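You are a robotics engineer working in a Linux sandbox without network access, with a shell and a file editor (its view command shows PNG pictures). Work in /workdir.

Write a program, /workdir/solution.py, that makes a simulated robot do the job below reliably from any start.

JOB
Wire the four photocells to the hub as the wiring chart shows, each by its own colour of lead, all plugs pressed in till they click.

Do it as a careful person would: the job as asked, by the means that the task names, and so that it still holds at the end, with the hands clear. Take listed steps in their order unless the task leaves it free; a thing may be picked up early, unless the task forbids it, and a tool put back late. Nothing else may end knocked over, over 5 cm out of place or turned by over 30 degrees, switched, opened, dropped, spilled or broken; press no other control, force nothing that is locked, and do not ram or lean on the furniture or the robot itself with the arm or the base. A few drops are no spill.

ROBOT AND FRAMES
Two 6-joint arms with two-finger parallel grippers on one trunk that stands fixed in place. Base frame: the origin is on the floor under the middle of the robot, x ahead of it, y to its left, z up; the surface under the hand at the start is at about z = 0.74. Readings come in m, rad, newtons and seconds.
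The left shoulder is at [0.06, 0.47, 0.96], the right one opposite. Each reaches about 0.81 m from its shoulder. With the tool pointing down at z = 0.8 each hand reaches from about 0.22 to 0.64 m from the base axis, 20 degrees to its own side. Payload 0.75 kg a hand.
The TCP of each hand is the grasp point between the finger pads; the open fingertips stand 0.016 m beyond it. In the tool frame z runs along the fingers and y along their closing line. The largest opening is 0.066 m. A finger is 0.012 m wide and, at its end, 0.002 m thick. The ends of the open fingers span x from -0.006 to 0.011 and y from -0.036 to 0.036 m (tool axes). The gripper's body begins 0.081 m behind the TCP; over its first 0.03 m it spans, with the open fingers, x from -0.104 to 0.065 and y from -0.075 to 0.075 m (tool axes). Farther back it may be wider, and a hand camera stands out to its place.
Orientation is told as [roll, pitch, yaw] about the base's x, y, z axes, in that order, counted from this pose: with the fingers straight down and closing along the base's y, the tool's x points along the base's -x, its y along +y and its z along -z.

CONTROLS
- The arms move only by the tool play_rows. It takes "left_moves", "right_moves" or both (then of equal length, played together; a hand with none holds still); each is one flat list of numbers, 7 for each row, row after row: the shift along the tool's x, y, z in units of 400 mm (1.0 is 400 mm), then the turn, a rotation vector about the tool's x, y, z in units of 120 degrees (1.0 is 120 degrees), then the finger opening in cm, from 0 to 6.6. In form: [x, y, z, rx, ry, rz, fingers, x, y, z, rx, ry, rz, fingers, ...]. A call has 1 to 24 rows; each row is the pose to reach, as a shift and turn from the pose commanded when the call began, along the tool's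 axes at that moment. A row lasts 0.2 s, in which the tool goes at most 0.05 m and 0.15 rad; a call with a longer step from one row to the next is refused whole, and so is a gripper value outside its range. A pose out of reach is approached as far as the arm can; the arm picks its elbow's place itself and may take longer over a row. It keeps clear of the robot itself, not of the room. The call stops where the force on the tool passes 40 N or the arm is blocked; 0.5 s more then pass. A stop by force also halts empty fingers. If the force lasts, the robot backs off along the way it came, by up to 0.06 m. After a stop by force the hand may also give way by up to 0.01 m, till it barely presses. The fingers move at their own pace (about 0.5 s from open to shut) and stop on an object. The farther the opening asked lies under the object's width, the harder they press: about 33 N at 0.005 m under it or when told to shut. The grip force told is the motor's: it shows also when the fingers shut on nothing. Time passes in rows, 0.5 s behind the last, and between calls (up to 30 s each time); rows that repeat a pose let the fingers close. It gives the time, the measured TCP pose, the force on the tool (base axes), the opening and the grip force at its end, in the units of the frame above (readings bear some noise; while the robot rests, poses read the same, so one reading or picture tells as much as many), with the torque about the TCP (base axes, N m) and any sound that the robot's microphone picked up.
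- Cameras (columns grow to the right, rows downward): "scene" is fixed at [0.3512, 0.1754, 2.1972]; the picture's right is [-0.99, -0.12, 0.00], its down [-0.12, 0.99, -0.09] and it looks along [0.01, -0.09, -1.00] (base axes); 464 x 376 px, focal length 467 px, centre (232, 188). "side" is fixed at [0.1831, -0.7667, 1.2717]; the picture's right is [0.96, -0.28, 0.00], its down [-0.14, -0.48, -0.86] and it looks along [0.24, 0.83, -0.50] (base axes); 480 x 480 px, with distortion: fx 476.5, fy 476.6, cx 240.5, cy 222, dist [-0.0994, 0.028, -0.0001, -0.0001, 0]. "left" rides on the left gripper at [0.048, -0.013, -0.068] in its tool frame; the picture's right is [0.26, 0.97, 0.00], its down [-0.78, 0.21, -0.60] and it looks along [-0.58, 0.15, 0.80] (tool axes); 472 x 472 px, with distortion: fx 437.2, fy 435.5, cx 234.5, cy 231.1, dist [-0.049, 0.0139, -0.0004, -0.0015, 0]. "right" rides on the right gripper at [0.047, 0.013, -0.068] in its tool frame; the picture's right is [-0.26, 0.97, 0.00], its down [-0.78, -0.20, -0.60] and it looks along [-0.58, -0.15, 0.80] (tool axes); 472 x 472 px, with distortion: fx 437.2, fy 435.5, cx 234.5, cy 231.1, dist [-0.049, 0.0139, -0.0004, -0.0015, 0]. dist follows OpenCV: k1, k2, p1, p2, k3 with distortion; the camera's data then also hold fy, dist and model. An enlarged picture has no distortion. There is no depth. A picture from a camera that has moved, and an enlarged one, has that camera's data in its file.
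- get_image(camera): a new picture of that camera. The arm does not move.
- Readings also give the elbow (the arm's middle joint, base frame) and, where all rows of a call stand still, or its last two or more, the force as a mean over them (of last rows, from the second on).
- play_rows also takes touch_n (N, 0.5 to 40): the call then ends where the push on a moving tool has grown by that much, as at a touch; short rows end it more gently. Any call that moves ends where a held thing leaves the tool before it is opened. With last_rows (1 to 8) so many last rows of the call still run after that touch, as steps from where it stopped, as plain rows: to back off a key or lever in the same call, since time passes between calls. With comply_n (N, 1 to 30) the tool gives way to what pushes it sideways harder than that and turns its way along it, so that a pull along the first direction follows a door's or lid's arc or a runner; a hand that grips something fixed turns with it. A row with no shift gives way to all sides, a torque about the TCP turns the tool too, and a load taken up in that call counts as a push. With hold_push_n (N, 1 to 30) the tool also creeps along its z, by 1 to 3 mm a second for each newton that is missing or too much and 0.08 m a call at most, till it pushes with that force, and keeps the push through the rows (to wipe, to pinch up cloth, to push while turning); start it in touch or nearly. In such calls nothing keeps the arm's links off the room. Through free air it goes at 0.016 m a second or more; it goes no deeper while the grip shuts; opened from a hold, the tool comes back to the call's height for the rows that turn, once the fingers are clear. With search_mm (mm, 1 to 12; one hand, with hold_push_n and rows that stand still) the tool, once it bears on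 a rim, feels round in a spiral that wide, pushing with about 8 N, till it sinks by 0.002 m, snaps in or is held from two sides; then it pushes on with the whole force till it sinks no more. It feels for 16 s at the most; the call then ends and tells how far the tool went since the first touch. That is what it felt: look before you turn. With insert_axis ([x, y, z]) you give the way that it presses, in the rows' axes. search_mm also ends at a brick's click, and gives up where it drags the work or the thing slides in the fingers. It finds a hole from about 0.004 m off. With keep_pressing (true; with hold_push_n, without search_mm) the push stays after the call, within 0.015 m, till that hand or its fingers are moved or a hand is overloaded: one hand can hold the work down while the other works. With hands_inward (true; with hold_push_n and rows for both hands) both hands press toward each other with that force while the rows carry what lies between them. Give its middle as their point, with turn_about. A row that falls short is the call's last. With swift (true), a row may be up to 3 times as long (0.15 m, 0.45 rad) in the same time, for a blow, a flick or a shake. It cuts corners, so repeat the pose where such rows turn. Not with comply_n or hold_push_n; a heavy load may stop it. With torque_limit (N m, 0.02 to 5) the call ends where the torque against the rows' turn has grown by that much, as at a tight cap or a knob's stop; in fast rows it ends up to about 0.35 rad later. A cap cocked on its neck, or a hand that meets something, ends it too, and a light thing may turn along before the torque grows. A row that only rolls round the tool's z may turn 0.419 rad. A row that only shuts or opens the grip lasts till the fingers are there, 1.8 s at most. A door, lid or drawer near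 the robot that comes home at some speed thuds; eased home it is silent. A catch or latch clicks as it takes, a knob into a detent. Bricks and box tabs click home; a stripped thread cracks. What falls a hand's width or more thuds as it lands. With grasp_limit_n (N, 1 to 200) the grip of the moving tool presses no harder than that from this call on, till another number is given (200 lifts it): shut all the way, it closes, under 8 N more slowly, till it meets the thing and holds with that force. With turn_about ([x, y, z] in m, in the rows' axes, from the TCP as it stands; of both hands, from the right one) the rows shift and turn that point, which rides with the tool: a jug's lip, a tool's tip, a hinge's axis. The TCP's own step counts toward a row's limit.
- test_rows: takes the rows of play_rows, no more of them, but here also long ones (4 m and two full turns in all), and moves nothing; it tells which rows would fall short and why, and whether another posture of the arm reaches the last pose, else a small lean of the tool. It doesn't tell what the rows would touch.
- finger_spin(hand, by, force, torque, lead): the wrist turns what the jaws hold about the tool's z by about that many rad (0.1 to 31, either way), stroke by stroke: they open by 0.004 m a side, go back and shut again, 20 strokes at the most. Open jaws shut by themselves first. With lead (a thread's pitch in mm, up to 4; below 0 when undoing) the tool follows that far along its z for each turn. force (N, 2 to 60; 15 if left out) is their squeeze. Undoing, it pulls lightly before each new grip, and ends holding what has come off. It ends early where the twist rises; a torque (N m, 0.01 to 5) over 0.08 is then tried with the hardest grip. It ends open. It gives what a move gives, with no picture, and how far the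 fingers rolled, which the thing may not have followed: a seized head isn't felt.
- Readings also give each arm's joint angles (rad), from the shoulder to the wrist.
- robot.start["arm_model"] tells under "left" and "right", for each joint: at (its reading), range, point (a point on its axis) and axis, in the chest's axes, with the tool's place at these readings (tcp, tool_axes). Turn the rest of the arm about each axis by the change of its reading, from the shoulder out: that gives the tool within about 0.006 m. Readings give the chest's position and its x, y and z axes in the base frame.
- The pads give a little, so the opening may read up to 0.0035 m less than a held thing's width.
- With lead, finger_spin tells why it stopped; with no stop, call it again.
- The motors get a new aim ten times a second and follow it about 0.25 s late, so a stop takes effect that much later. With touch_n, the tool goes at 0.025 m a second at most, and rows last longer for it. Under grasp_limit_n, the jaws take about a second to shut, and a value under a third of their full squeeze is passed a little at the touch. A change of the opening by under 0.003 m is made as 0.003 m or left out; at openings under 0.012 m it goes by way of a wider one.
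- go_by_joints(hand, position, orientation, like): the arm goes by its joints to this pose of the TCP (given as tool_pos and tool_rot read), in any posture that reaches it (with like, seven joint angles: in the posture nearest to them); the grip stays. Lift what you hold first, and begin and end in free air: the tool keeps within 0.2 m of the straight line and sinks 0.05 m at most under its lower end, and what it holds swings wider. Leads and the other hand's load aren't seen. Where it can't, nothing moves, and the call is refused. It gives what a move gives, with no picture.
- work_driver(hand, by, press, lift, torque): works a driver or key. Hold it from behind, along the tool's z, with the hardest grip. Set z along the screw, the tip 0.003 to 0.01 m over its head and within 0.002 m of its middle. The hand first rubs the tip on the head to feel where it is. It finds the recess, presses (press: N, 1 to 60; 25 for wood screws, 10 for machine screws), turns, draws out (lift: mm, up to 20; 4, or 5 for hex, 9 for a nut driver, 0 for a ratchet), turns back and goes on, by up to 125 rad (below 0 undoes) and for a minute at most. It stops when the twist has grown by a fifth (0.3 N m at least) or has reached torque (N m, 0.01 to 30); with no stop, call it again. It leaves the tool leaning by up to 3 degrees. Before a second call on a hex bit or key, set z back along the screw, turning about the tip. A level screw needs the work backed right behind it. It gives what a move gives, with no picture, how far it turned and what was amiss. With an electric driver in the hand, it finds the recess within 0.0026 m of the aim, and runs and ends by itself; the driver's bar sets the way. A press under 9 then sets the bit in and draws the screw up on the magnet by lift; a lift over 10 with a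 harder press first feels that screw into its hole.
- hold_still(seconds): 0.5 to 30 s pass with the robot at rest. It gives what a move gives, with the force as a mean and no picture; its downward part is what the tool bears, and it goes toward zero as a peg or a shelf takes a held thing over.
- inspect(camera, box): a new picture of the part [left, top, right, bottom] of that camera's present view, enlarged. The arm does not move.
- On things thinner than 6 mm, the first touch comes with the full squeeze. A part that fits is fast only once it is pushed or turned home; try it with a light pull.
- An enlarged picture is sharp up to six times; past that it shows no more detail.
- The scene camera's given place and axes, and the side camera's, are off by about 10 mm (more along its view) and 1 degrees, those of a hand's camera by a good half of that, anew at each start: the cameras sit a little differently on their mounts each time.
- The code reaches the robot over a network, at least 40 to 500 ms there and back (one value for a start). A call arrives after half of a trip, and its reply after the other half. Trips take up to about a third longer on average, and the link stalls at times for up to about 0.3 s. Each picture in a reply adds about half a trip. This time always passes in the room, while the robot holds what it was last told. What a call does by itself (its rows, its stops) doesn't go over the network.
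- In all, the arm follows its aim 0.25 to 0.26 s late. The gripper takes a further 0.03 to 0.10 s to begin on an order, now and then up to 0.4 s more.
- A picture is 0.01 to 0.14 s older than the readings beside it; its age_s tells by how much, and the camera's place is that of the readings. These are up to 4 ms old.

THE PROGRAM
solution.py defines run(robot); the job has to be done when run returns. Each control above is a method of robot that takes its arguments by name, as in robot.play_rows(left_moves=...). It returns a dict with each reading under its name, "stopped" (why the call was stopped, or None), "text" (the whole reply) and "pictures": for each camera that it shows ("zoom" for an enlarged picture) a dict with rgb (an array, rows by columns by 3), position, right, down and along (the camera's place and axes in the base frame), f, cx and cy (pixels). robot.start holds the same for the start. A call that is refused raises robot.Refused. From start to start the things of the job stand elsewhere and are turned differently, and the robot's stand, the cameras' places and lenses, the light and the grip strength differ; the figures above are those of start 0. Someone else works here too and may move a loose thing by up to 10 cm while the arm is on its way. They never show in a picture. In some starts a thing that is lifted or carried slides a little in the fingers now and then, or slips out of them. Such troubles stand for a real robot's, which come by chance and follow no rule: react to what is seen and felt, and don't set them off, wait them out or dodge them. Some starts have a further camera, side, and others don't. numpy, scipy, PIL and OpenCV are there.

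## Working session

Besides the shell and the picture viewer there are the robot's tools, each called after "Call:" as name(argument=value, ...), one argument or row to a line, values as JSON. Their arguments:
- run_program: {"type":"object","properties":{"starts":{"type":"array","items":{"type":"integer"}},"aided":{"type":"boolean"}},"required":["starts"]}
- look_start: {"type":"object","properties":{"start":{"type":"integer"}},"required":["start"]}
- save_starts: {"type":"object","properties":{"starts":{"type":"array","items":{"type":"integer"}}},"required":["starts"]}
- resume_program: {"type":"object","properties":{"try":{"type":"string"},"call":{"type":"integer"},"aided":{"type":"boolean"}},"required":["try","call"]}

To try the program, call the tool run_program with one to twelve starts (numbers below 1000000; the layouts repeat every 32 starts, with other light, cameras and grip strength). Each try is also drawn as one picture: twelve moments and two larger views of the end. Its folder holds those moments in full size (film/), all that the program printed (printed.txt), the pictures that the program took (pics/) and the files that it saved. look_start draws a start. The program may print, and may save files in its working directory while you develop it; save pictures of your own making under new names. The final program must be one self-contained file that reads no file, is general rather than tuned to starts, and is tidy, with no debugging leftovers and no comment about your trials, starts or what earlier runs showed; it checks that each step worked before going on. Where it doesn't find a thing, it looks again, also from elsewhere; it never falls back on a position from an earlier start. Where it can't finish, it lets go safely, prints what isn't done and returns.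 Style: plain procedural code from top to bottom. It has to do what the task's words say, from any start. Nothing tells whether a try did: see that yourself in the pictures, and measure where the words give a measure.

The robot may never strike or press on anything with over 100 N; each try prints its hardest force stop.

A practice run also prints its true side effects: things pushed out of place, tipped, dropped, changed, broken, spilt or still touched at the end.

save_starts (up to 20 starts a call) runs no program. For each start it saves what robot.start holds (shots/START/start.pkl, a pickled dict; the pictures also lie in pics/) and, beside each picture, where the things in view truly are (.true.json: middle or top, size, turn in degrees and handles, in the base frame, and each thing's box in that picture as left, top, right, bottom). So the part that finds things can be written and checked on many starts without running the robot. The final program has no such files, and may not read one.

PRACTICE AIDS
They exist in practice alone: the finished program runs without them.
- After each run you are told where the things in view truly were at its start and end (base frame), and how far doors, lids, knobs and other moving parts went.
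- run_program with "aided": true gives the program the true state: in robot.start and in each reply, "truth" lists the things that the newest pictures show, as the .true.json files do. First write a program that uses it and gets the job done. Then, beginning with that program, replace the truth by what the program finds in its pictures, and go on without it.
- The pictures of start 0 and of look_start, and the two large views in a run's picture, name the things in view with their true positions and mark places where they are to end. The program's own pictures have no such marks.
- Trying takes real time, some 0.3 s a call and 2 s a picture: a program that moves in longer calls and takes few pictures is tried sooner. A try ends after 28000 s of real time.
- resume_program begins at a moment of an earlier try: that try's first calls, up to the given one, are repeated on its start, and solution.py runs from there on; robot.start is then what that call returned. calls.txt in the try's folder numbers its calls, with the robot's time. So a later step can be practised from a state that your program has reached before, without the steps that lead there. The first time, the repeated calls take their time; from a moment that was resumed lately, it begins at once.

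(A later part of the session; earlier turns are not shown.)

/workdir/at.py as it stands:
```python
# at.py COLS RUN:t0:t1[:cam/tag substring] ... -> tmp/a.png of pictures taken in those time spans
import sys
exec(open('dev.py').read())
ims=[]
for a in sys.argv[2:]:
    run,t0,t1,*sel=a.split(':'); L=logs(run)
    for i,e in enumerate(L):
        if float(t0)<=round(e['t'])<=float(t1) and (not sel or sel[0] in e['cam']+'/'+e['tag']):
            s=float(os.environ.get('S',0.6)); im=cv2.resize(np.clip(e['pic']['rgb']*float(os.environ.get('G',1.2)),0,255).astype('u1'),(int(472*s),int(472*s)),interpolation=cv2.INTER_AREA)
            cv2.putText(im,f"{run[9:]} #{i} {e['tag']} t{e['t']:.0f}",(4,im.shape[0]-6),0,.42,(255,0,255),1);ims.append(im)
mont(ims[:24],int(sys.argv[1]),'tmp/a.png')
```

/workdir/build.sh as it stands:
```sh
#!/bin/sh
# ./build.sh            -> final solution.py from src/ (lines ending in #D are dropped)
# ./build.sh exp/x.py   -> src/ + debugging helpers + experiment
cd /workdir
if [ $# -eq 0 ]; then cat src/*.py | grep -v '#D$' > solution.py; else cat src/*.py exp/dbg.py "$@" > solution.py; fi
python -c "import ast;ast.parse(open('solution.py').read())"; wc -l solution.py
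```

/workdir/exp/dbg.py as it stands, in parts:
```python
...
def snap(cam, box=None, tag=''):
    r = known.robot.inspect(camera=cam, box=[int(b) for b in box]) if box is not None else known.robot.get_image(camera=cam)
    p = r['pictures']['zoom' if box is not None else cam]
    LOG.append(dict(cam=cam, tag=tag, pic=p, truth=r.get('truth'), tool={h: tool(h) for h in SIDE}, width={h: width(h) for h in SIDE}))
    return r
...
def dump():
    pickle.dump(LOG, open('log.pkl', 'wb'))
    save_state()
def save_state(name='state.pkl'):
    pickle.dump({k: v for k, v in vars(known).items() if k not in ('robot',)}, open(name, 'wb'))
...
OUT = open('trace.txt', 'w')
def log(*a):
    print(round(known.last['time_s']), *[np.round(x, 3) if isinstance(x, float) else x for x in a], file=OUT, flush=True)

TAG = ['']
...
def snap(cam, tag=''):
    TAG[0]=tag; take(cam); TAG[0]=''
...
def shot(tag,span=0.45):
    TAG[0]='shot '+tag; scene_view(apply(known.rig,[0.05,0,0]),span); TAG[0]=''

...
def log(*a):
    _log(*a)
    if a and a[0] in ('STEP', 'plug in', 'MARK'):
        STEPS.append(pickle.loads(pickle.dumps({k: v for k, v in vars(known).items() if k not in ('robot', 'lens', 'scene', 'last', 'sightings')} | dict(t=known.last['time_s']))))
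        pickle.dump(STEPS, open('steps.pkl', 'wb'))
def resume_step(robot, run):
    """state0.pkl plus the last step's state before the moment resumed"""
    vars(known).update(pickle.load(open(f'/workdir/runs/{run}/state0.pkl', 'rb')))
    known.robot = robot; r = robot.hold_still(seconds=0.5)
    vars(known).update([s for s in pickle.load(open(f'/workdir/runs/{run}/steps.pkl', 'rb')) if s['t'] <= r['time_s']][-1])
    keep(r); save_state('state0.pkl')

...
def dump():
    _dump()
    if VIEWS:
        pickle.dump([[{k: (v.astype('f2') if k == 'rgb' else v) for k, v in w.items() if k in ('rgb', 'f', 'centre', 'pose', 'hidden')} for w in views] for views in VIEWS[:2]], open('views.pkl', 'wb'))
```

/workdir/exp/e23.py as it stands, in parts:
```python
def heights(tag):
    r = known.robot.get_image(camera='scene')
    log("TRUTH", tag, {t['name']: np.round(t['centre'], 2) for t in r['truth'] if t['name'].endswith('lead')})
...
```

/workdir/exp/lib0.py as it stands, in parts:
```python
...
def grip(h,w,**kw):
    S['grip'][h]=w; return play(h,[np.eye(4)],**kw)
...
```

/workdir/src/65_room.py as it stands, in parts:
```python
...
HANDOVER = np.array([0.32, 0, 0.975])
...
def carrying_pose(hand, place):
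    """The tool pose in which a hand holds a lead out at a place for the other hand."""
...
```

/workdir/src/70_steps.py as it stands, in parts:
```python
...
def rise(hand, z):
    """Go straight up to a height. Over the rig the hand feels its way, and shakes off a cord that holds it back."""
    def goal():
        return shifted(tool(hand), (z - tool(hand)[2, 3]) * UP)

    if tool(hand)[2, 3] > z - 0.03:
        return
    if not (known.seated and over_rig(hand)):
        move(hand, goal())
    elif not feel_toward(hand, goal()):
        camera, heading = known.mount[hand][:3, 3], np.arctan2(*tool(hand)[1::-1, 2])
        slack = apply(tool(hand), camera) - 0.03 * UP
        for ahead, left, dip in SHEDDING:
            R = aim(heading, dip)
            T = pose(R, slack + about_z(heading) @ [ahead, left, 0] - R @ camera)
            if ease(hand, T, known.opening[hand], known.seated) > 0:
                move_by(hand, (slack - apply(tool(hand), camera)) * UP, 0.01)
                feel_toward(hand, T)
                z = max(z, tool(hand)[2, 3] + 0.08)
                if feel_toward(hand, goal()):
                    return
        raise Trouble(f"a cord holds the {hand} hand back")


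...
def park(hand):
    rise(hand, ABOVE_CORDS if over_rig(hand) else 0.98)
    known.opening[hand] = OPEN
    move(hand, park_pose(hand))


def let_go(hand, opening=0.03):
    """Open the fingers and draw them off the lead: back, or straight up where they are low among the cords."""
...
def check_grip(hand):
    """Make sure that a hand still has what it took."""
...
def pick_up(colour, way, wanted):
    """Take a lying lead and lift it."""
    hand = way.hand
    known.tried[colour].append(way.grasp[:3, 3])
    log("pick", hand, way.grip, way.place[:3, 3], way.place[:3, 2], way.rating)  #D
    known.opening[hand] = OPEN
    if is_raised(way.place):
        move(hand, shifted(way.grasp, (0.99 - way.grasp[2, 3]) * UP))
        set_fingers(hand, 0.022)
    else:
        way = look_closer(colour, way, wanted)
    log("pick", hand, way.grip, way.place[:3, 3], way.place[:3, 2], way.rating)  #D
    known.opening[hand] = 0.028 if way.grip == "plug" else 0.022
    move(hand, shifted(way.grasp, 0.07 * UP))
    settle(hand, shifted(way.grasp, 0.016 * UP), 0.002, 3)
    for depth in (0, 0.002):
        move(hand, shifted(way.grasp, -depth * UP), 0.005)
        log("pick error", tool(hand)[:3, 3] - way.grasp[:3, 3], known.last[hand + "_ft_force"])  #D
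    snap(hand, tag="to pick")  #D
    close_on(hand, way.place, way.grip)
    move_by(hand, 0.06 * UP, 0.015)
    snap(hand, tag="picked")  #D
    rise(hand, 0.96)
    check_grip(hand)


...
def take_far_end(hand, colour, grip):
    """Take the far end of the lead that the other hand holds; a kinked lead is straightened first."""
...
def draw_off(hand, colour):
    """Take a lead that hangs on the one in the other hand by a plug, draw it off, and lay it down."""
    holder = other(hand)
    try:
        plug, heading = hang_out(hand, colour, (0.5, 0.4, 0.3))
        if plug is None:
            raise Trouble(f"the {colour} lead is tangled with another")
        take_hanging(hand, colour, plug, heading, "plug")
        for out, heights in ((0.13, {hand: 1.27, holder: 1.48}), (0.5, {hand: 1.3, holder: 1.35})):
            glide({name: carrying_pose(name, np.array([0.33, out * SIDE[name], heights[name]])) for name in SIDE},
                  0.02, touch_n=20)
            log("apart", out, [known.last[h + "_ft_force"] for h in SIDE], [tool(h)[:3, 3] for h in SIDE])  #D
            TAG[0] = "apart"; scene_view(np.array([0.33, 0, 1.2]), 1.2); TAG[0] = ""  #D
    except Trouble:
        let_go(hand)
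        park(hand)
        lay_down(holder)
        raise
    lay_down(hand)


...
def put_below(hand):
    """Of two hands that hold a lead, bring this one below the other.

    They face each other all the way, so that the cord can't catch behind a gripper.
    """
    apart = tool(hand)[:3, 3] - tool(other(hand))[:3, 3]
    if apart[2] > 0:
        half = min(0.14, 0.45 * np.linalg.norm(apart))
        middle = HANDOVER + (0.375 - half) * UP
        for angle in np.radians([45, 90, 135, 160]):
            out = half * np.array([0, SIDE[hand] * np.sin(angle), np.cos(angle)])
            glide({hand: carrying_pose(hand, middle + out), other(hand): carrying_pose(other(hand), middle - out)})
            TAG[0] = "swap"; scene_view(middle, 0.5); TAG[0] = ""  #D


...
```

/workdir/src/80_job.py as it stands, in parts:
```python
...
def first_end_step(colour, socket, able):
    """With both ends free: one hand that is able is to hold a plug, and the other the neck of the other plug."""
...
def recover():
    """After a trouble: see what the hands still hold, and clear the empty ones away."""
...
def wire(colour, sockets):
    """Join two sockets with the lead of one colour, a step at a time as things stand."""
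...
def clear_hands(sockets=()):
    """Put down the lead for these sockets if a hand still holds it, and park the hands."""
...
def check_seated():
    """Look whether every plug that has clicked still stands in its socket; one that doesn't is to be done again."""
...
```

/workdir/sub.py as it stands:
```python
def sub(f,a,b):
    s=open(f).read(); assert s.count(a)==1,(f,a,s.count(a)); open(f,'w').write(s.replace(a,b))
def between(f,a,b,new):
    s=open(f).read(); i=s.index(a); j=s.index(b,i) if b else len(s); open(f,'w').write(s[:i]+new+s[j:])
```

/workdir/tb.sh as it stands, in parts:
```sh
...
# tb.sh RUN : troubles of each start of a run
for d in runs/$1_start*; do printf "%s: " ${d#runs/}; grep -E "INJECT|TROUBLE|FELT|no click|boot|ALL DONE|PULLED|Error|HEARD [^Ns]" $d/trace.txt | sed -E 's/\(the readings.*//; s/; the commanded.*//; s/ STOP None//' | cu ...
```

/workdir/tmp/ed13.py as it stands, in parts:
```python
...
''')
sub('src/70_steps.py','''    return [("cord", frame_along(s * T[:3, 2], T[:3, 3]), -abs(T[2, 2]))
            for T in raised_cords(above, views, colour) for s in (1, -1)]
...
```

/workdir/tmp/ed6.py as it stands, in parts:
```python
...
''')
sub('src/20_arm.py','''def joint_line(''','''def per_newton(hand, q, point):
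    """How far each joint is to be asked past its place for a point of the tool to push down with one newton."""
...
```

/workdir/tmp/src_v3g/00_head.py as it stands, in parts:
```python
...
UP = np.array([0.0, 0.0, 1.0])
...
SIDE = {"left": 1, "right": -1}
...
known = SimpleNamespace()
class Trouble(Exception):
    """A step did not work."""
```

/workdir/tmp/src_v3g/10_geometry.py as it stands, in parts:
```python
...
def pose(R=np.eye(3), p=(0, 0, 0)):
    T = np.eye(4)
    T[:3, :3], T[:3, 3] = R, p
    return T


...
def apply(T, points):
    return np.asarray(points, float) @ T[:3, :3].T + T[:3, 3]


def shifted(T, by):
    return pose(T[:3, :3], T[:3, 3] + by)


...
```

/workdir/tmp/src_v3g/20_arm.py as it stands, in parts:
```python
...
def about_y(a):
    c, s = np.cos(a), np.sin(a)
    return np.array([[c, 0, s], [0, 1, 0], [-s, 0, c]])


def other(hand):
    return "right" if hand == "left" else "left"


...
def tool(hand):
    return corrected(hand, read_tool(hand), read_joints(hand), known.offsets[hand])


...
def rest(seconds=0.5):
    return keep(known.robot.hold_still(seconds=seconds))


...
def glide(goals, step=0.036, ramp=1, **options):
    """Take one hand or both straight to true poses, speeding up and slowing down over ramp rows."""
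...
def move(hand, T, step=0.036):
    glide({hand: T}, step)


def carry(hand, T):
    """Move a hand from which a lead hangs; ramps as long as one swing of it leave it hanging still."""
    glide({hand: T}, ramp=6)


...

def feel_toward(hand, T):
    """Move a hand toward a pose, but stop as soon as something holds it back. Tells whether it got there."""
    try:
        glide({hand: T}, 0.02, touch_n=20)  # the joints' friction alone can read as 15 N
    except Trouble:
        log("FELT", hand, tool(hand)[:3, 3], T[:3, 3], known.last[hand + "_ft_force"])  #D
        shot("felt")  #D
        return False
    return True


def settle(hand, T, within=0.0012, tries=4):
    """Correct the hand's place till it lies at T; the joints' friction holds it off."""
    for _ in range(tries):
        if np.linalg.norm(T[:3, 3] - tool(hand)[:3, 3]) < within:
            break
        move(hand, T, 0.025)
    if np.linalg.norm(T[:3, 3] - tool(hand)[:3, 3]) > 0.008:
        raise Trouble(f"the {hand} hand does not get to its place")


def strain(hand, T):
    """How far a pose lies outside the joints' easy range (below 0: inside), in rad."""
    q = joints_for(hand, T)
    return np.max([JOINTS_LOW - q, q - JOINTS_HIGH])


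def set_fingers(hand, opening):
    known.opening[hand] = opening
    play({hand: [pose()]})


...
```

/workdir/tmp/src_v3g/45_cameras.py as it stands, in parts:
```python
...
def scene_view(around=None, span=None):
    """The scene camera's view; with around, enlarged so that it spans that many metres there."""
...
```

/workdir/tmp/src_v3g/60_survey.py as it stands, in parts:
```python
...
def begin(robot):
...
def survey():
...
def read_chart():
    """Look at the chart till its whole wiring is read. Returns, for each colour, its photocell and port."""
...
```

```bash
cd /workdir && cat > tmp/ed14.py <<'E'
from sub import *
f='src/70_steps.py'
between(f,'    for depth in (0, 0.002):','    snap(hand, tag="to pick")','''    move(hand, way.grasp, 0.005)
    log("pick error", tool(hand)[:3, 3] - way.grasp[:3, 3], known.last[hand + "_ft_force"])  #D
    if tool(hand)[2, 3] > way.grasp[2, 3] + 0.007:
        raise Trouble(f"the {hand} hand does not get down to the {colour} lead")
    if known.last[hand + "_ft_force"][2] < 5:  # the fingertips don't touch yet
        move(hand, shifted(way.grasp, -0.002 * UP), 0.005)
''')
sub(f,'''    They face each other all the way, so that the cord can't catch behind a gripper.
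''','''    They face each other all the way, so that the cord keeps off the grippers; if it catches, the other hand lets go.
''')
sub(f,'''            glide({hand: carrying_pose(hand, middle + out), other(hand): carrying_pose(other(hand), middle - out)})
''','''            goals = {hand: carrying_pose(hand, middle + out), other(hand): carrying_pose(other(hand), middle - out)}
            if not feel_toward(goals):
                let_go(other(hand))
                raise Trouble("the cord has caught on a gripper")
''')
sub(f,'''        for out, heights in ((0.13, {hand: 1.27, holder: 1.48}), (0.5, {hand: 1.3, holder: 1.35})):
            glide({name: carrying_pose(name, np.array([0.33, out * SIDE[name], heights[name]])) for name in SIDE},
                  0.02, touch_n=20)
''','''        for out, z in ((0.13, {hand: 1.27, holder: 1.48}), (0.5, {hand: 1.3, holder: 1.35})):
            if not feel_toward({name: carrying_pose(name, np.array([0.33, out * SIDE[name], z[name]])) for name in SIDE}):
                raise Trouble(f"the {colour} lead is knotted to another")
''')
s=open(f).read()
s=s.replace('feel_toward(hand, goal())','feel_toward({hand: goal()})').replace('feel_toward(hand, T)','feel_toward({hand: T})')
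open(f,'w').write(s)
between('src/20_arm.py','def feel_toward(hand, T):','def settle(','''def feel_toward(goals):
    """Move one hand or both toward poses, but stop as soon as something holds them back. Tells if they got there."""
    try:
        glide(goals, 0.02, touch_n=20)  # the joints' friction alone can read as 15 N
    except Trouble:
        log("FELT", [(hand, tool(hand)[:3, 3], T[:3, 3], known.last[hand + "_ft_force"]) for hand, T in goals.items()])  #D
        shot("felt")  #D
        return False
    return True


''')
E
PYTHONPATH=$PYTHONPATH:. python tmp/ed14.py; grep -n "feel_toward" src/*.py; for f in runs/03[6-9]*/trace.txt runs/04*/trace.txt; do grep -B6 "TROUBLE stopped" $f | grep -vE "hanging|grip |HEARD" | tail -3 | sed -E 's/\(the readings.*//' | cut -c1-130 | sed "s|^|${f:5:12} |"; done | head -40
```

```text
src/20_arm.py:167:def feel_toward(goals):
src/70_steps.py:18:    elif not feel_toward({hand: goal()}):
src/70_steps.py:26:                feel_toward({hand: T})
src/70_steps.py:28:                if feel_toward({hand: goal()}):
src/70_steps.py:376:            if not feel_toward({name: carrying_pose(name, np.array([0.33, out * SIDE[name], z[name]])) for name in SIDE}):
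src/70_steps.py:440:            if not feel_toward(goals):
036_start19/ 2439 held [11.4086 -0.3062 14.3232] [ 0.7994 -0.0139  0.6006] tip moved [ 3.4501 -0.653   3.0484] 0.874
036_start19/ 2439 hold 0.009 0.805
036_start19/ 2448 TROUBLE stopped in row 4 (right hand): the force on the tool passed its limit at 40 N 
036_start24/ 1509 FELT left [0.3553 0.0251 0.9146] [0.3431 0.0204 1.06  ] [3.0, -1.7, -1.0]
036_start24/ 1510 STEP red ['right'] {'left': None, 'right': None} ['port 3']
036_start24/ 1513 TROUBLE stopped in row 6 (left hand): the force on the tool passed its limit at 48 N 
039_start51/ 914 drop plug [-0.0044  0.0567  0.3047]
039_start51/ 918 gap 0.107
039_start51/ 921 TROUBLE stopped in row 1 (left hand): the held thing left the tool; the commanded pose is now the measured one
041_start70/ 445 gap 0.191
041_start70/ 446 STEP blue ['left', 'right'] {'left': 'cord', 'right': 'plug'} ['PUSHER', 'port 6']
041_start70/ 452 TROUBLE stopped in row 1 (right hand): the held thing left the tool; the commanded pose is now the measured one
048_start0/t 900 pick right plug [ 0.284  -0.1288  0.7463] [-0.6428 -0.766   0.    ] 2.217
048_start0/t 908 pick error [0.0007 0.0026 0.0114] [-16.7, -20.3, 20.0]
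048_start0/t 910 TROUBLE stopped in row 3 (right hand): the force on the tool passed its limit at 49 N 
048_start1/t 311 pick error [-0.0032  0.      0.0018] [-7.1, 5.0, 12.7]
048_start1/t 312 pick error [-0.0028 -0.      0.0016] [-14.9, 6.3, 29.5]
048_start1/t 313 TROUBLE stopped in row 1 (left hand): the force on the tool passed its limit at 40 N 
048_start3/t 481 TROUBLE stopped in row 17 (right hand): the force on the tool passed its limit at 51 N 
048_start3/t 482 STEP green ['left', 'right'] {'left': 'cord', 'right': 'plug'} ['WIDE', 'port 1']
048_start3/t 485 TROUBLE stopped in row 3 (left hand): the force on the tool passed its limit at 41 N 
```

```bash
cd /workdir && for f in runs/02[9]*/trace.txt runs/03[6-9]*/trace.txt runs/04*/trace.txt; do grep -A1 -E "STEP.*\{'left': '(cord|plug|neck)', 'right': '(cord|plug|neck)'\} \['[A-Z]+', " $f | grep -vE "'neck', 'right': 'plug'|'plug', 'right': 'neck'|^--|held|grip " | sed -E 's/\(the readings.*//' | cut -c1-120 | sed "s|^|${f:5:12} |"; done | head -50
```

```text
029_start16/ 678 STEP red ['right'] {'left': 'cord', 'right': 'plug'} ['OUTFEED', 'port 3']
029_start16/ 689 STEP red ['right'] {'left': None, 'right': 'plug'} ['OUTFEED', 'port 3']
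029_start19/ 637 STEP yellow ['left'] {'left': 'plug', 'right': 'cord'} ['LANE', 'port 5']
029_start19/ 651 STEP yellow ['left'] {'left': 'plug', 'right': None} ['LANE', 'port 5']
036_start24/ 640 HEARD None STOP stopped in row 2 (right hand): the force on the tool changed by as much as was asked; the commanded 
036_start24/ 764 STEP red ['left'] {'left': 'neck', 'right': 'neck'} ['OUTFEED', 'port 3']
036_start24/ 775 STEP red ['left'] {'left': None, 'right': 'neck'} ['OUTFEED', 'port 3']
036_start24/ 801 STEP red ['left'] {'left': 'plug', 'right': 'cord'} ['OUTFEED', 'port 3']
036_start24/ 812 STEP red ['left'] {'left': 'plug', 'right': None} ['OUTFEED', 'port 3']
037_start25/ 331 STEP red ['right'] {'left': 'neck', 'right': 'neck'} ['OUTFEED', 'port 3']
037_start25/ 341 STEP red ['right'] {'left': 'neck', 'right': None} ['OUTFEED', 'port 3']
037_start27/ 509 STEP red ['right'] {'left': 'neck', 'right': 'cord'} ['OUTFEED', 'port 3']
037_start27/ 520 STEP red ['right'] {'left': 'neck', 'right': None} ['OUTFEED', 'port 3']
037_start27/ 547 STEP red ['right'] {'left': 'cord', 'right': 'plug'} ['OUTFEED', 'port 3']
037_start27/ 557 STEP red ['right'] {'left': None, 'right': 'plug'} ['OUTFEED', 'port 3']
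037_start28/ 497 STEP red ['right'] {'left': 'neck', 'right': 'neck'} ['OUTFEED', 'port 3']
037_start28/ 508 STEP red ['right'] {'left': 'neck', 'right': None} ['OUTFEED', 'port 3']
037_start30/ 1466 STEP yellow ['left'] {'left': 'plug', 'right': 'cord'} ['LANE', 'port 5']
037_start30/ 1477 STEP yellow ['left'] {'left': 'plug', 'right': None} ['LANE', 'port 5']
037_start31/ 1079 STEP yellow ['left', 'right'] {'left': 'plug', 'right': 'cord'} ['LANE', 'port 5']
037_start31/ 1090 STEP yellow ['left', 'right'] {'left': 'plug', 'right': None} ['LANE', 'port 5']
039_start51/ 556 STEP red ['left'] {'left': 'plug', 'right': 'cord'} ['OUTFEED', 'port 3']
039_start51/ 568 STEP red ['left'] {'left': 'plug', 'right': None} ['OUTFEED', 'port 3']
039_start51/ 825 STEP green ['left'] {'left': 'cord', 'right': 'neck'} ['WIDE', 'port 1']
039_start51/ 837 STEP green ['left'] {'left': None, 'right': 'neck'} ['WIDE', 'port 1']
039_start51/ 874 STEP green ['left'] {'left': 'plug', 'right': 'cord'} ['WIDE', 'port 1']
039_start51/ 887 STEP green ['left'] {'left': 'plug', 'right': None} ['WIDE', 'port 1']
039_start51/ 1056 STEP green ['left'] {'left': 'plug', 'right': 'cord'} ['WIDE', 'port 1']
039_start51/ 1069 STEP green ['left'] {'left': 'plug', 'right': None} ['WIDE', 'port 1']
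039_start51/ 1870 STEP green ['left'] {'left': 'plug', 'right': 'plug'} ['WIDE', 'port 1']
039_start51/ 1882 STEP green ['left'] {'left': 'plug', 'right': None} ['WIDE', 'port 1']
039_start62/ 894 STEP yellow ['left'] {'left': 'plug', 'right': 'cord'} ['LANE', 'port 5']
039_start62/ 906 STEP yellow ['left'] {'left': 'plug', 'right': None} ['LANE', 'port 5']
039_start63/ 798 STEP yellow ['left', 'right'] {'left': 'plug', 'right': 'cord'} ['LANE', 'port 5']
039_start63/ 811 STEP yellow ['left', 'right'] {'left': 'plug', 'right': None} ['LANE', 'port 5']
041_start70/ 403 STEP blue ['left', 'right'] {'left': 'cord', 'right': 'plug'} ['PUSHER', 'port 6']
041_start70/ 446 STEP blue ['left', 'right'] {'left': 'cord', 'right': 'plug'} ['PUSHER', 'port 6']
041_start70/ 577 STEP blue ['left', 'right'] {'left': 'cord', 'right': 'plug'} ['PUSHER', 'port 6']
041_start70/ 589 STEP blue ['left', 'right'] {'left': None, 'right': 'plug'} ['PUSHER', 'port 6']
041_start83/ 621 STEP red ['left'] {'left': 'plug', 'right': 'cord'} ['OUTFEED', 'port 3']
041_start83/ 634 STEP red ['left'] {'left': 'plug', 'right': None} ['OUTFEED', 'port 3']
041_start95/ 954 STEP yellow ['left', 'right'] {'left': 'plug', 'right': 'cord'} ['LANE', 'port 5']
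041_start95/ 970 STEP yellow ['left', 'right'] {'left': 'plug', 'right': None} ['LANE', 'port 5']
048_start0/t 1063 STEP red ['right', 'left'] {'left': 'plug', 'right': 'cord'} ['OUTFEED', 'port 3']
048_start0/t 1063 INJECT right {'left': 'plug', 'right': 'cord'} [ 0.3    -0.0212  1.2781]
048_start1/t 544 STEP blue ['left', 'right'] {'left': 'cord', 'right': 'plug'} ['PUSHER', 'port 6']
048_start1/t 554 STEP blue ['left', 'right'] {'left': None, 'right': 'plug'} ['PUSHER', 'port 6']
048_start3/t 477 STEP green ['left', 'right'] {'left': 'cord', 'right': 'plug'} ['WIDE', 'port 1']
048_start3/t 481 HEARD None STOP stopped in row 17 (right hand): the force on the tool passed its limit at 51 N 
048_start3/t 482 STEP green ['left', 'right'] {'left': 'cord', 'right': 'plug'} ['WIDE', 'port 1']
```

```bash
cd /workdir && awk '$2>=475 && $2<=482' runs/048_start3/calls.txt; echo; awk '$2>=444 && $2<=453' runs/041_start70/calls.txt; grep -E "^(40[0-9]|41[0-9]) " runs/041_start70/trace.txt | cut -c1-140; cat > exp/e24.py <<'E'
def run(robot):
    t = robot.hold_still(seconds=0.5)['time_s']
    resume_step(robot, '048_start3' if t > 470 else '041_start70')
    known.troubles = 0
    try:
        put_below("left")
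        let_go("left")
        shot("end", 0.8)
        check_grip("right")
    except Exception as e:
        import traceback; traceback.print_exc(file=OUT); print('CRASH', repr(e))
        shot("end", 0.8)
    dump()
E
./build.sh exp/e24.py
```

```text
322 475.1 s play_rows
323 475.9 s play_rows
324 476.0 s get_image
325 477.0 s play_rows
326 481.2 s play_rows
327 481.3 s inspect

261 444.8 s play_rows
262 445.0 s get_image
263 446.3 s play_rows
264 451.0 s play_rows
265 451.1 s inspect
266 452.3 s play_rows
267 452.5 s inspect
402 gap 0.196
403 grip right plug 11.6 32.9
403 STEP blue ['left', 'right'] {'left': 'cord', 'right': 'plug'} ['PUSHER', 'port 6']
409 HEARD None STOP stopped in row 1 (right hand): the held thing left the tool; the commanded pose is now the measured one
409 TROUBLE stopped in row 1 (right hand): the held thing left the tool; the commanded pose is now the measured one
410 grip left cord 1.7 32.8
410 grip right plug 0.0 22.2
418 STEP blue ['left', 'right'] {'left': 'cord', 'right': None} ['PUSHER', 'port 6']
2178 solution.py
```

Call:
resume_program(
  try="041_start70",
  call=263,
)

```text
start 70: the program ran to its end; ended at 461 s after 7 calls; force stops 0; side effects: blue cell lead is still touched; picture: runs/049_start70/film.png
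truly, at the start (base frame, m): yellow lead middle [0.372, -0.266, 0.743]; yellow plug middle [0.254, -0.317, 0.746], turned -56.0 degrees; yellow plug middle [0.281, -0.356, 0.746], turned -56.0 degrees; green lead middle [0.425, 0.288, 0.745]; green plug middle [0.294, 0.274, 0.746], turned -75.0 degrees; green plug middle [0.318, 0.224, 0.746], turned -75.0 degrees; blue lead middle [0.41, 0.321, 0.744]; blue plug middle [0.312, 0.406, 0.746], turned -121.0 degrees; blue plug middle [0.294, 0.366, 0.746], turned -123.0 degrees; red lead middle [0.396, -0.109, 0.761]; red plug middle [0.278, -0.14, 0.746], turned -67.0 degrees; red plug middle [0.297, -0.184, 0.746], turned -67.0 degrees; wiring chart middle [0.679, -0.053, 0.873], turned -91.0 degrees
truly, at the end (base frame, m): yellow lead middle [0.372, -0.266, 0.743]; yellow plug middle [0.254, -0.317, 0.746], turned -56.0 degrees; yellow plug middle [0.281, -0.356, 0.746], turned -56.0 degrees; green lead middle [0.43, 0.081, 0.933]; green plug middle [0.4, 0.124, 0.802], turned -150.0 degrees; green plug middle [0.511, 0.067, 0.838], turned 53.0 degrees; blue lead middle [0.353, 0.077, 1.121]; blue plug middle [0.372, 0.084, 0.93], turned 98.0 degrees; blue plug middle [0.324, 0.063, 1.339], turned 20.0 degrees; red lead middle [0.396, -0.109, 0.761]; red plug middle [0.278, -0.14, 0.746], turned -67.0 degrees; red plug middle [0.297, -0.184, 0.746], turned -67.0 degrees; wiring chart middle [0.679, -0.053, 0.873], turned -91.0 degrees
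CRASH Trouble('the cord has caught on a gripper')
```

Call:
resume_program(
  try="048_start3",
  call=325,
)

```text
start 3: the program ran to its end; ended at 490 s after 7 calls; force stops 0; side effects: green cell lead b is still touched; green cell lead is still touched; picture: runs/050_start3/film.png
truly, at the start (base frame, m): yellow lead middle [0.533, -0.315, 0.743]; yellow plug middle [0.407, -0.341, 0.746], turned -67.0 degrees; yellow plug middle [0.426, -0.385, 0.746], turned -67.0 degrees; green lead middle [0.508, 0.339, 0.743]; green plug middle [0.384, 0.307, 0.746], turned -64.0 degrees; green plug middle [0.405, 0.263, 0.746], turned -64.0 degrees; blue lead middle [0.387, 0.342, 0.743]; blue plug middle [0.275, 0.344, 0.746], turned -103.0 degrees; blue plug middle [0.264, 0.297, 0.746], turned -103.0 degrees; red lead middle [0.517, -0.192, 0.743]; red plug middle [0.393, -0.162, 0.746], turned -93.0 degrees; red plug middle [0.39, -0.21, 0.746], turned -93.0 degrees; wiring chart middle [0.697, 0.067, 0.873], turned -85.0 degrees
truly, at the end (base frame, m): yellow lead middle [0.533, -0.315, 0.743]; yellow plug middle [0.407, -0.341, 0.746], turned -67.0 degrees; yellow plug middle [0.426, -0.385, 0.746], turned -67.0 degrees; green lead middle [0.312, -0.079, 1.238]; green plug middle [0.335, 0.054, 1.264], turned -117.0 degrees; green plug middle [0.297, -0.155, 1.086], turned 140.0 degrees; blue lead middle [0.385, 0.34, 0.743]; blue plug middle [0.271, 0.337, 0.747], turned -102.0 degrees; blue plug middle [0.264, 0.297, 0.747], turned -103.0 degrees; red lead middle [0.517, -0.192, 0.743]; red plug middle [0.393, -0.162, 0.746], turned -93.0 degrees; red plug middle [0.39, -0.21, 0.746], turned -93.0 degrees
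CRASH Trouble('the cord has caught on a gripper')
```

```bash
cd /workdir; cat runs/049_start70/trace.txt runs/050_start3/trace.txt | grep -E "FELT|HEARD" | cut -c1-420; S=0.8 PYTHONPATH=$PYTHONPATH:. python at.py 4 049_start70:0:999 050_start3:0:999
```

```text
458 HEARD None STOP stopped in row 23 (right hand): the force on the tool changed by as much as was asked; the commanded pose now lies on the row's line, as far along as the tool got
458 FELT [('left', array([0.3164, 0.0795, 1.2984]), array([0.32 , 0.099, 1.309]), [-2.0, 2.3, -3.9]), ('right', array([ 0.3392, -0.0577,  1.0309]), array([ 0.32 , -0.099,  1.111]), [-4.5, -3.8, -6.1])]
487 HEARD None STOP stopped in row 24 (left hand): the force on the tool changed by as much as was asked; the commanded pose now lies on the row's line, as far along as the tool got
487 FELT [('left', array([0.3041, 0.0652, 1.2854]), array([0.32 , 0.099, 1.309]), [-1.9, -0.9, -1.9]), ('right', array([ 0.295 , -0.0648,  1.0624]), array([ 0.32 , -0.099,  1.111]), [-4.6, -3.6, -2.1])]
```

View /workdir/tmp/a.png

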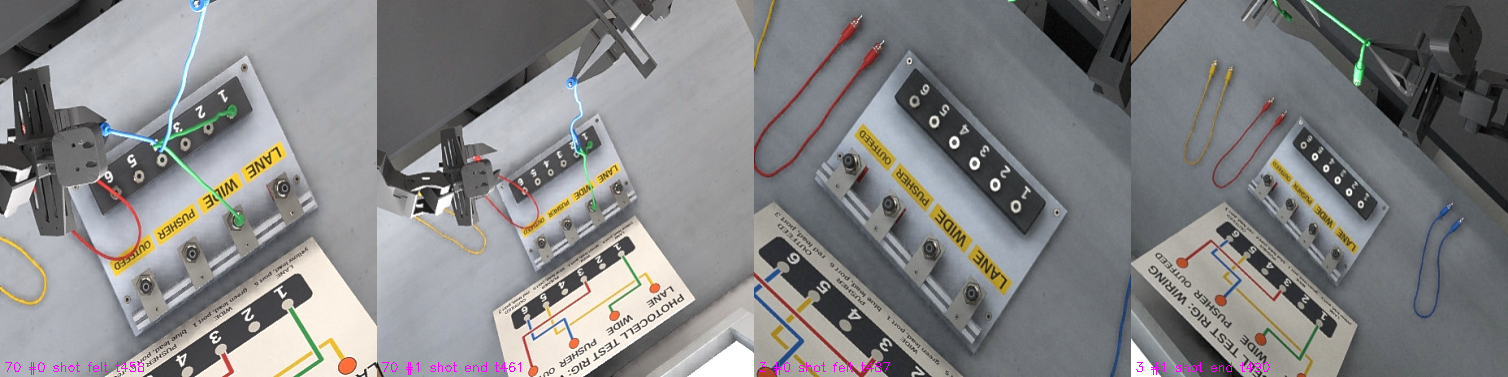

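```bash
cd /workdir && cat > exp/e24.py <<'E'
def put_below2(hand):
    apart = tool(hand)[:3, 3] - tool(other(hand))[:3, 3]
    half = min(0.14, 0.45 * np.linalg.norm(apart))
    middle = HANDOVER + (0.375 - half) * UP
    for angle, dip in zip(np.radians([45, 90, 135, 160]), (0.7, 0.6, 0.25, 0)):
        out = half * np.array([0, SIDE[hand] * np.sin(angle), np.cos(angle)])
        goals = {hand: carrying_pose(hand, middle + out), other(hand): carrying_pose(other(hand), middle - out) @ pose(about_y(dip))}
        log(goals[other(hand)][:3, 2], strain(other(hand), goals[other(hand)]))
        ok = feel_toward(goals)
        TAG[0] = "swap"; scene_view(middle, 0.5); snap(hand); TAG[0] = ""
        if not ok:
            let_go(other(hand))
            raise Trouble("the cord has caught on a gripper")
def run(robot):
    resume_step(robot, '048_start3')
    known.troubles = 0
    try:
        scene_view(HANDOVER + 0.15 * UP, 0.5); snap("left")
        try:
            put_below2("left")
        except Trouble as t:
            log("TROUBLE", t); recover()
            scene_view(HANDOVER + 0.15 * UP, 0.8)
            take_far_end("right", "green", "plug")
    except Exception as e:
        import traceback; traceback.print_exc(file=OUT); print('CRASH', repr(e))
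    scene_view(HANDOVER + 0.15 * UP, 0.8)
    dump()
E
./build.sh exp/e24.py
```

```text
2193 solution.py
```

Call:
resume_program(
  try="048_start3",
  call=325,
)

```text
start 3: the program ran to its end; ended at 479 s after 4 calls; force stops 0; side effects: green cell lead b is still touched; green cell lead is still touched; picture: runs/051_start3/film.png
truly, at the start (base frame, m): yellow lead middle [0.533, -0.315, 0.743]; yellow plug middle [0.407, -0.341, 0.746], turned -67.0 degrees; yellow plug middle [0.426, -0.385, 0.746], turned -67.0 degrees; green lead middle [0.508, 0.339, 0.743]; green plug middle [0.384, 0.307, 0.746], turned -64.0 degrees; green plug middle [0.405, 0.263, 0.746], turned -64.0 degrees; blue lead middle [0.387, 0.342, 0.743]; blue plug middle [0.275, 0.344, 0.746], turned -103.0 degrees; blue plug middle [0.264, 0.297, 0.746], turned -103.0 degrees; red lead middle [0.517, -0.192, 0.743]; red plug middle [0.393, -0.162, 0.746], turned -93.0 degrees; red plug middle [0.39, -0.21, 0.746], turned -93.0 degrees; wiring chart middle [0.697, 0.067, 0.873], turned -85.0 degrees
truly, at the end (base frame, m): yellow lead middle [0.533, -0.315, 0.743]; yellow plug middle [0.407, -0.341, 0.746], turned -67.0 degrees; yellow plug middle [0.426, -0.385, 0.746], turned -67.0 degrees; green lead middle [0.306, 0.018, 1.122]; green plug middle [0.337, 0.002, 1.258], turned -143.0 degrees; green plug middle [0.309, 0.0, 0.908], turned 109.0 degrees; blue lead middle [0.385, 0.34, 0.743]; blue plug middle [0.271, 0.337, 0.747], turned -102.0 degrees; blue plug middle [0.264, 0.297, 0.747], turned -103.0 degrees; red lead middle [0.517, -0.192, 0.743]; red plug middle [0.393, -0.162, 0.746], turned -93.0 degrees; red plug middle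 [0.39, -0.21, 0.746], turned -93.0 degrees; wiring chart middle [0.697, 0.067, 0.873], turned -85.0 degrees
CRASH ValueError('The truth value of an array with more than one element is ambiguous. Use a.any() or a.all()')
```

```bash
cd /workdir && cat runs/051_start3/trace.txt | grep -v "grip \|hanging" | cut -c1-300; S=0.8 PYTHONPATH=$PYTHONPATH:. python at.py 4 051_start3:0:510
```

```text
478 [ 0.0993  0.5634 -0.8202] -0.812
Traceback (most recent call last):
  File "solution.py", line 2185, in run
    put_below2("left")
    ~~~~~~~~~~^^^^^^^^
  File "solution.py", line 2173, in put_below2
    log(goals[other(hand)][:3, 2], strain(other(hand), goals[other(hand)]))
    ~~~^^^^^^^^^^^^^^^^^^^^^^^^^^^^^^^^^^^^^^^^^^^^^^^^^^^^^^^^^^^^^^^^^^^^
  File "solution.py", line 2150, in log
    if a and a[0] in ('STEP', 'plug in', 'MARK'):
             ^^^^^^^^^^^^^^^^^^^^^^^^^^^^^^^^^^^
ValueError: The truth value of an array with more than one element is ambiguous. Use a.any() or a.all()
```

View /workdir/tmp/a.png

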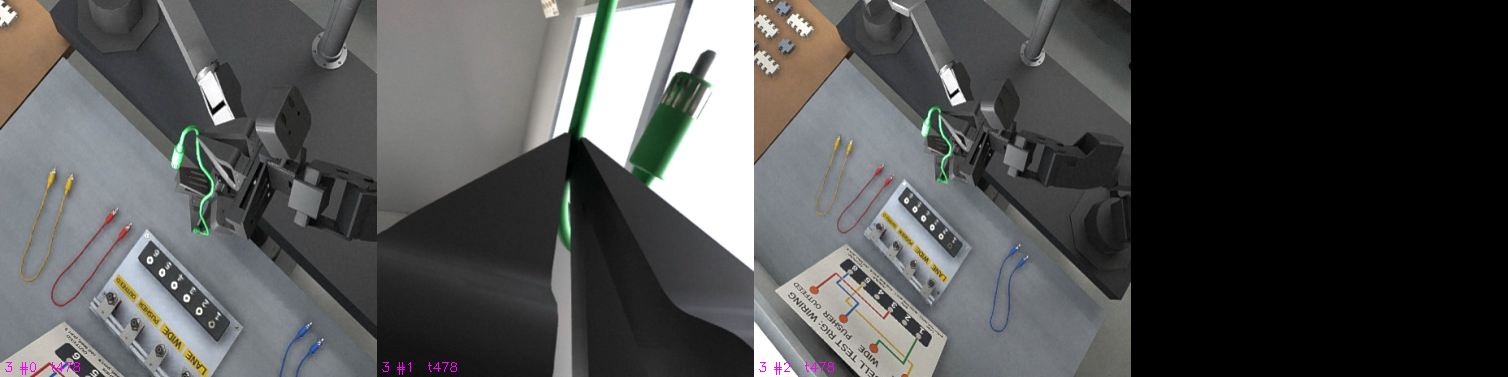

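```bash
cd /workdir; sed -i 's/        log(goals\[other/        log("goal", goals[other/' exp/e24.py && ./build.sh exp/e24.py
```

```text
2193 solution.py
```

Call:
resume_program(
  try="048_start3",
  call=325,
)

```text
start 3: the program ran to its end; ended at 530 s after 41 calls; force stops 0; side effects: green cell lead b is still touched; green cell lead is still touched; picture: runs/052_start3/film.png
truly, at the start (base frame, m): yellow lead middle [0.533, -0.315, 0.743]; yellow plug middle [0.407, -0.341, 0.746], turned -67.0 degrees; yellow plug middle [0.426, -0.385, 0.746], turned -67.0 degrees; green lead middle [0.508, 0.339, 0.743]; green plug middle [0.384, 0.307, 0.746], turned -64.0 degrees; green plug middle [0.405, 0.263, 0.746], turned -64.0 degrees; blue lead middle [0.387, 0.342, 0.743]; blue plug middle [0.275, 0.344, 0.746], turned -103.0 degrees; blue plug middle [0.264, 0.297, 0.746], turned -103.0 degrees; red lead middle [0.517, -0.192, 0.743]; red plug middle [0.393, -0.162, 0.746], turned -93.0 degrees; red plug middle [0.39, -0.21, 0.746], turned -93.0 degrees; wiring chart middle [0.697, 0.067, 0.873], turned -85.0 degrees
truly, at the end (base frame, m): yellow lead middle [0.533, -0.315, 0.743]; yellow plug middle [0.407, -0.341, 0.746], turned -67.0 degrees; yellow plug middle [0.426, -0.385, 0.746], turned -67.0 degrees; green lead middle [0.303, -0.009, 1.139]; green plug middle [0.33, 0.033, 1.268], turned -96.0 degrees; green plug middle [0.31, -0.006, 0.916], turned -177.0 degrees; blue lead middle [0.385, 0.34, 0.743]; blue plug middle [0.271, 0.337, 0.747], turned -102.0 degrees; blue plug middle [0.264, 0.297, 0.747], turned -103.0 degrees; red lead middle [0.517, -0.192, 0.743]; red plug middle [0.393,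 -0.162, 0.746], turned -93.0 degrees; red plug middle [0.39, -0.21, 0.746], turned -93.0 degrees; wiring chart middle [0.697, 0.067, 0.873], turned -85.0 degrees
```

```bash
cd /workdir && cat runs/052_start3/trace.txt | grep -v "grip \|hanging" | cut -c1-300; S=0.8 PYTHONPATH=$PYTHONPATH:. python at.py 4 052_start3:479:520:scene
```

```text
478 goal [ 0.0993  0.5634 -0.8202] -0.812
488 goal [ 0.1685  0.6289 -0.759 ] -0.806
491 HEARD None STOP stopped in row 3 (right hand): the force on the tool changed by as much as was asked; the commanded pose now lies on the row's line, as far along as the tool got
491 FELT [('left', array([0.3008, 0.0985, 1.2716]), array([0.32, 0.14, 1.21]), [-4.0, 1.9, -4.6]), ('right', array([ 0.3041, -0.1001,  1.1308]), array([ 0.32, -0.14,  1.21]), [-0.3, 3.1, 1.5])]
494 TROUBLE the cord has caught on a gripper
501 HEARD thud STOP None
528 drop cord [-0.0091  0.0379  0.3704]
529 gap 0.203
```

View /workdir/tmp/a.png

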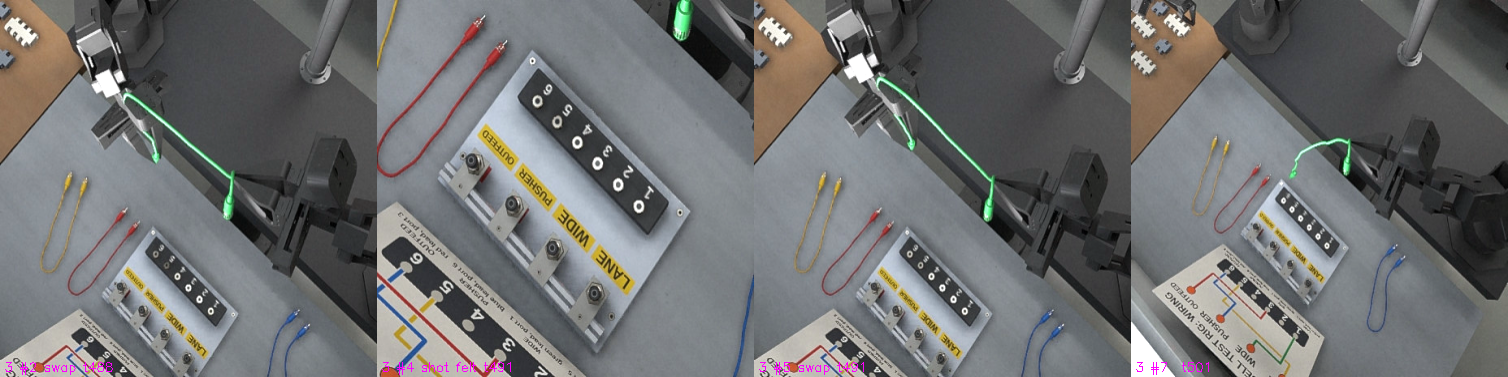

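```bash
cd /workdir; cat > exp/e25.py <<'E'
def get(colour, sockets):
    known.troubles = 0
    for k in range(5):
        try:
            first_end_step(colour, sockets[0], list(SIDE))
            log("GOT", known.grip, k)
            return True
        except Trouble as t:
            log("TROUBLE", t); shot("trouble", 0.6); known.troubles += 1
            recover()
            if any(known.grip.values()): return True
    return False
def run(robot):
    begin(robot); known.troubles = 0
    rng = np.random.default_rng(int(1e4 * abs(robot.start['left_tool_pos'][0]) + 1e4 * abs(robot.start['right_tool_pos'][1])))
    try:
        survey(); wiring = read_chart(); save_state("state0.pkl")
        for seat in (None, "green"):
            if seat:
                clear_hands(); wire(seat, wiring[seat]); clear_hands(wiring[seat])
            colour = "red"
            get(colour, wiring[colour])
            for k in range(2):
                hand = next(h for h in SIDE if known.grip[h])
                place = apply(known.rig, [rng.uniform(0.02, 0.09), rng.uniform(-0.06, 0.06), 0]) * [1, 1, 0]
                carry(hand, carrying_pose(hand, place + 1.25 * UP)); rest(1)
                move(hand, carrying_pose(hand, place + 1.05 * UP))
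                known.grip[hand] = None; set_fingers(hand, 0.04); rest(1)
                for h in SIDE: park(h)
                known.tried[colour] = []
                log("MARK dropped"); shot("dropped", 0.5)
                if not get(colour, wiring[colour]): raise Trouble("GAVE UP")
                check_seated()
    except Exception as e:
        import traceback; traceback.print_exc(file=OUT); print('CRASH', repr(e))
    shot("end", 0.8)
    dump()
E
./build.sh exp/e25.py
```

```text
2202 solution.py
```

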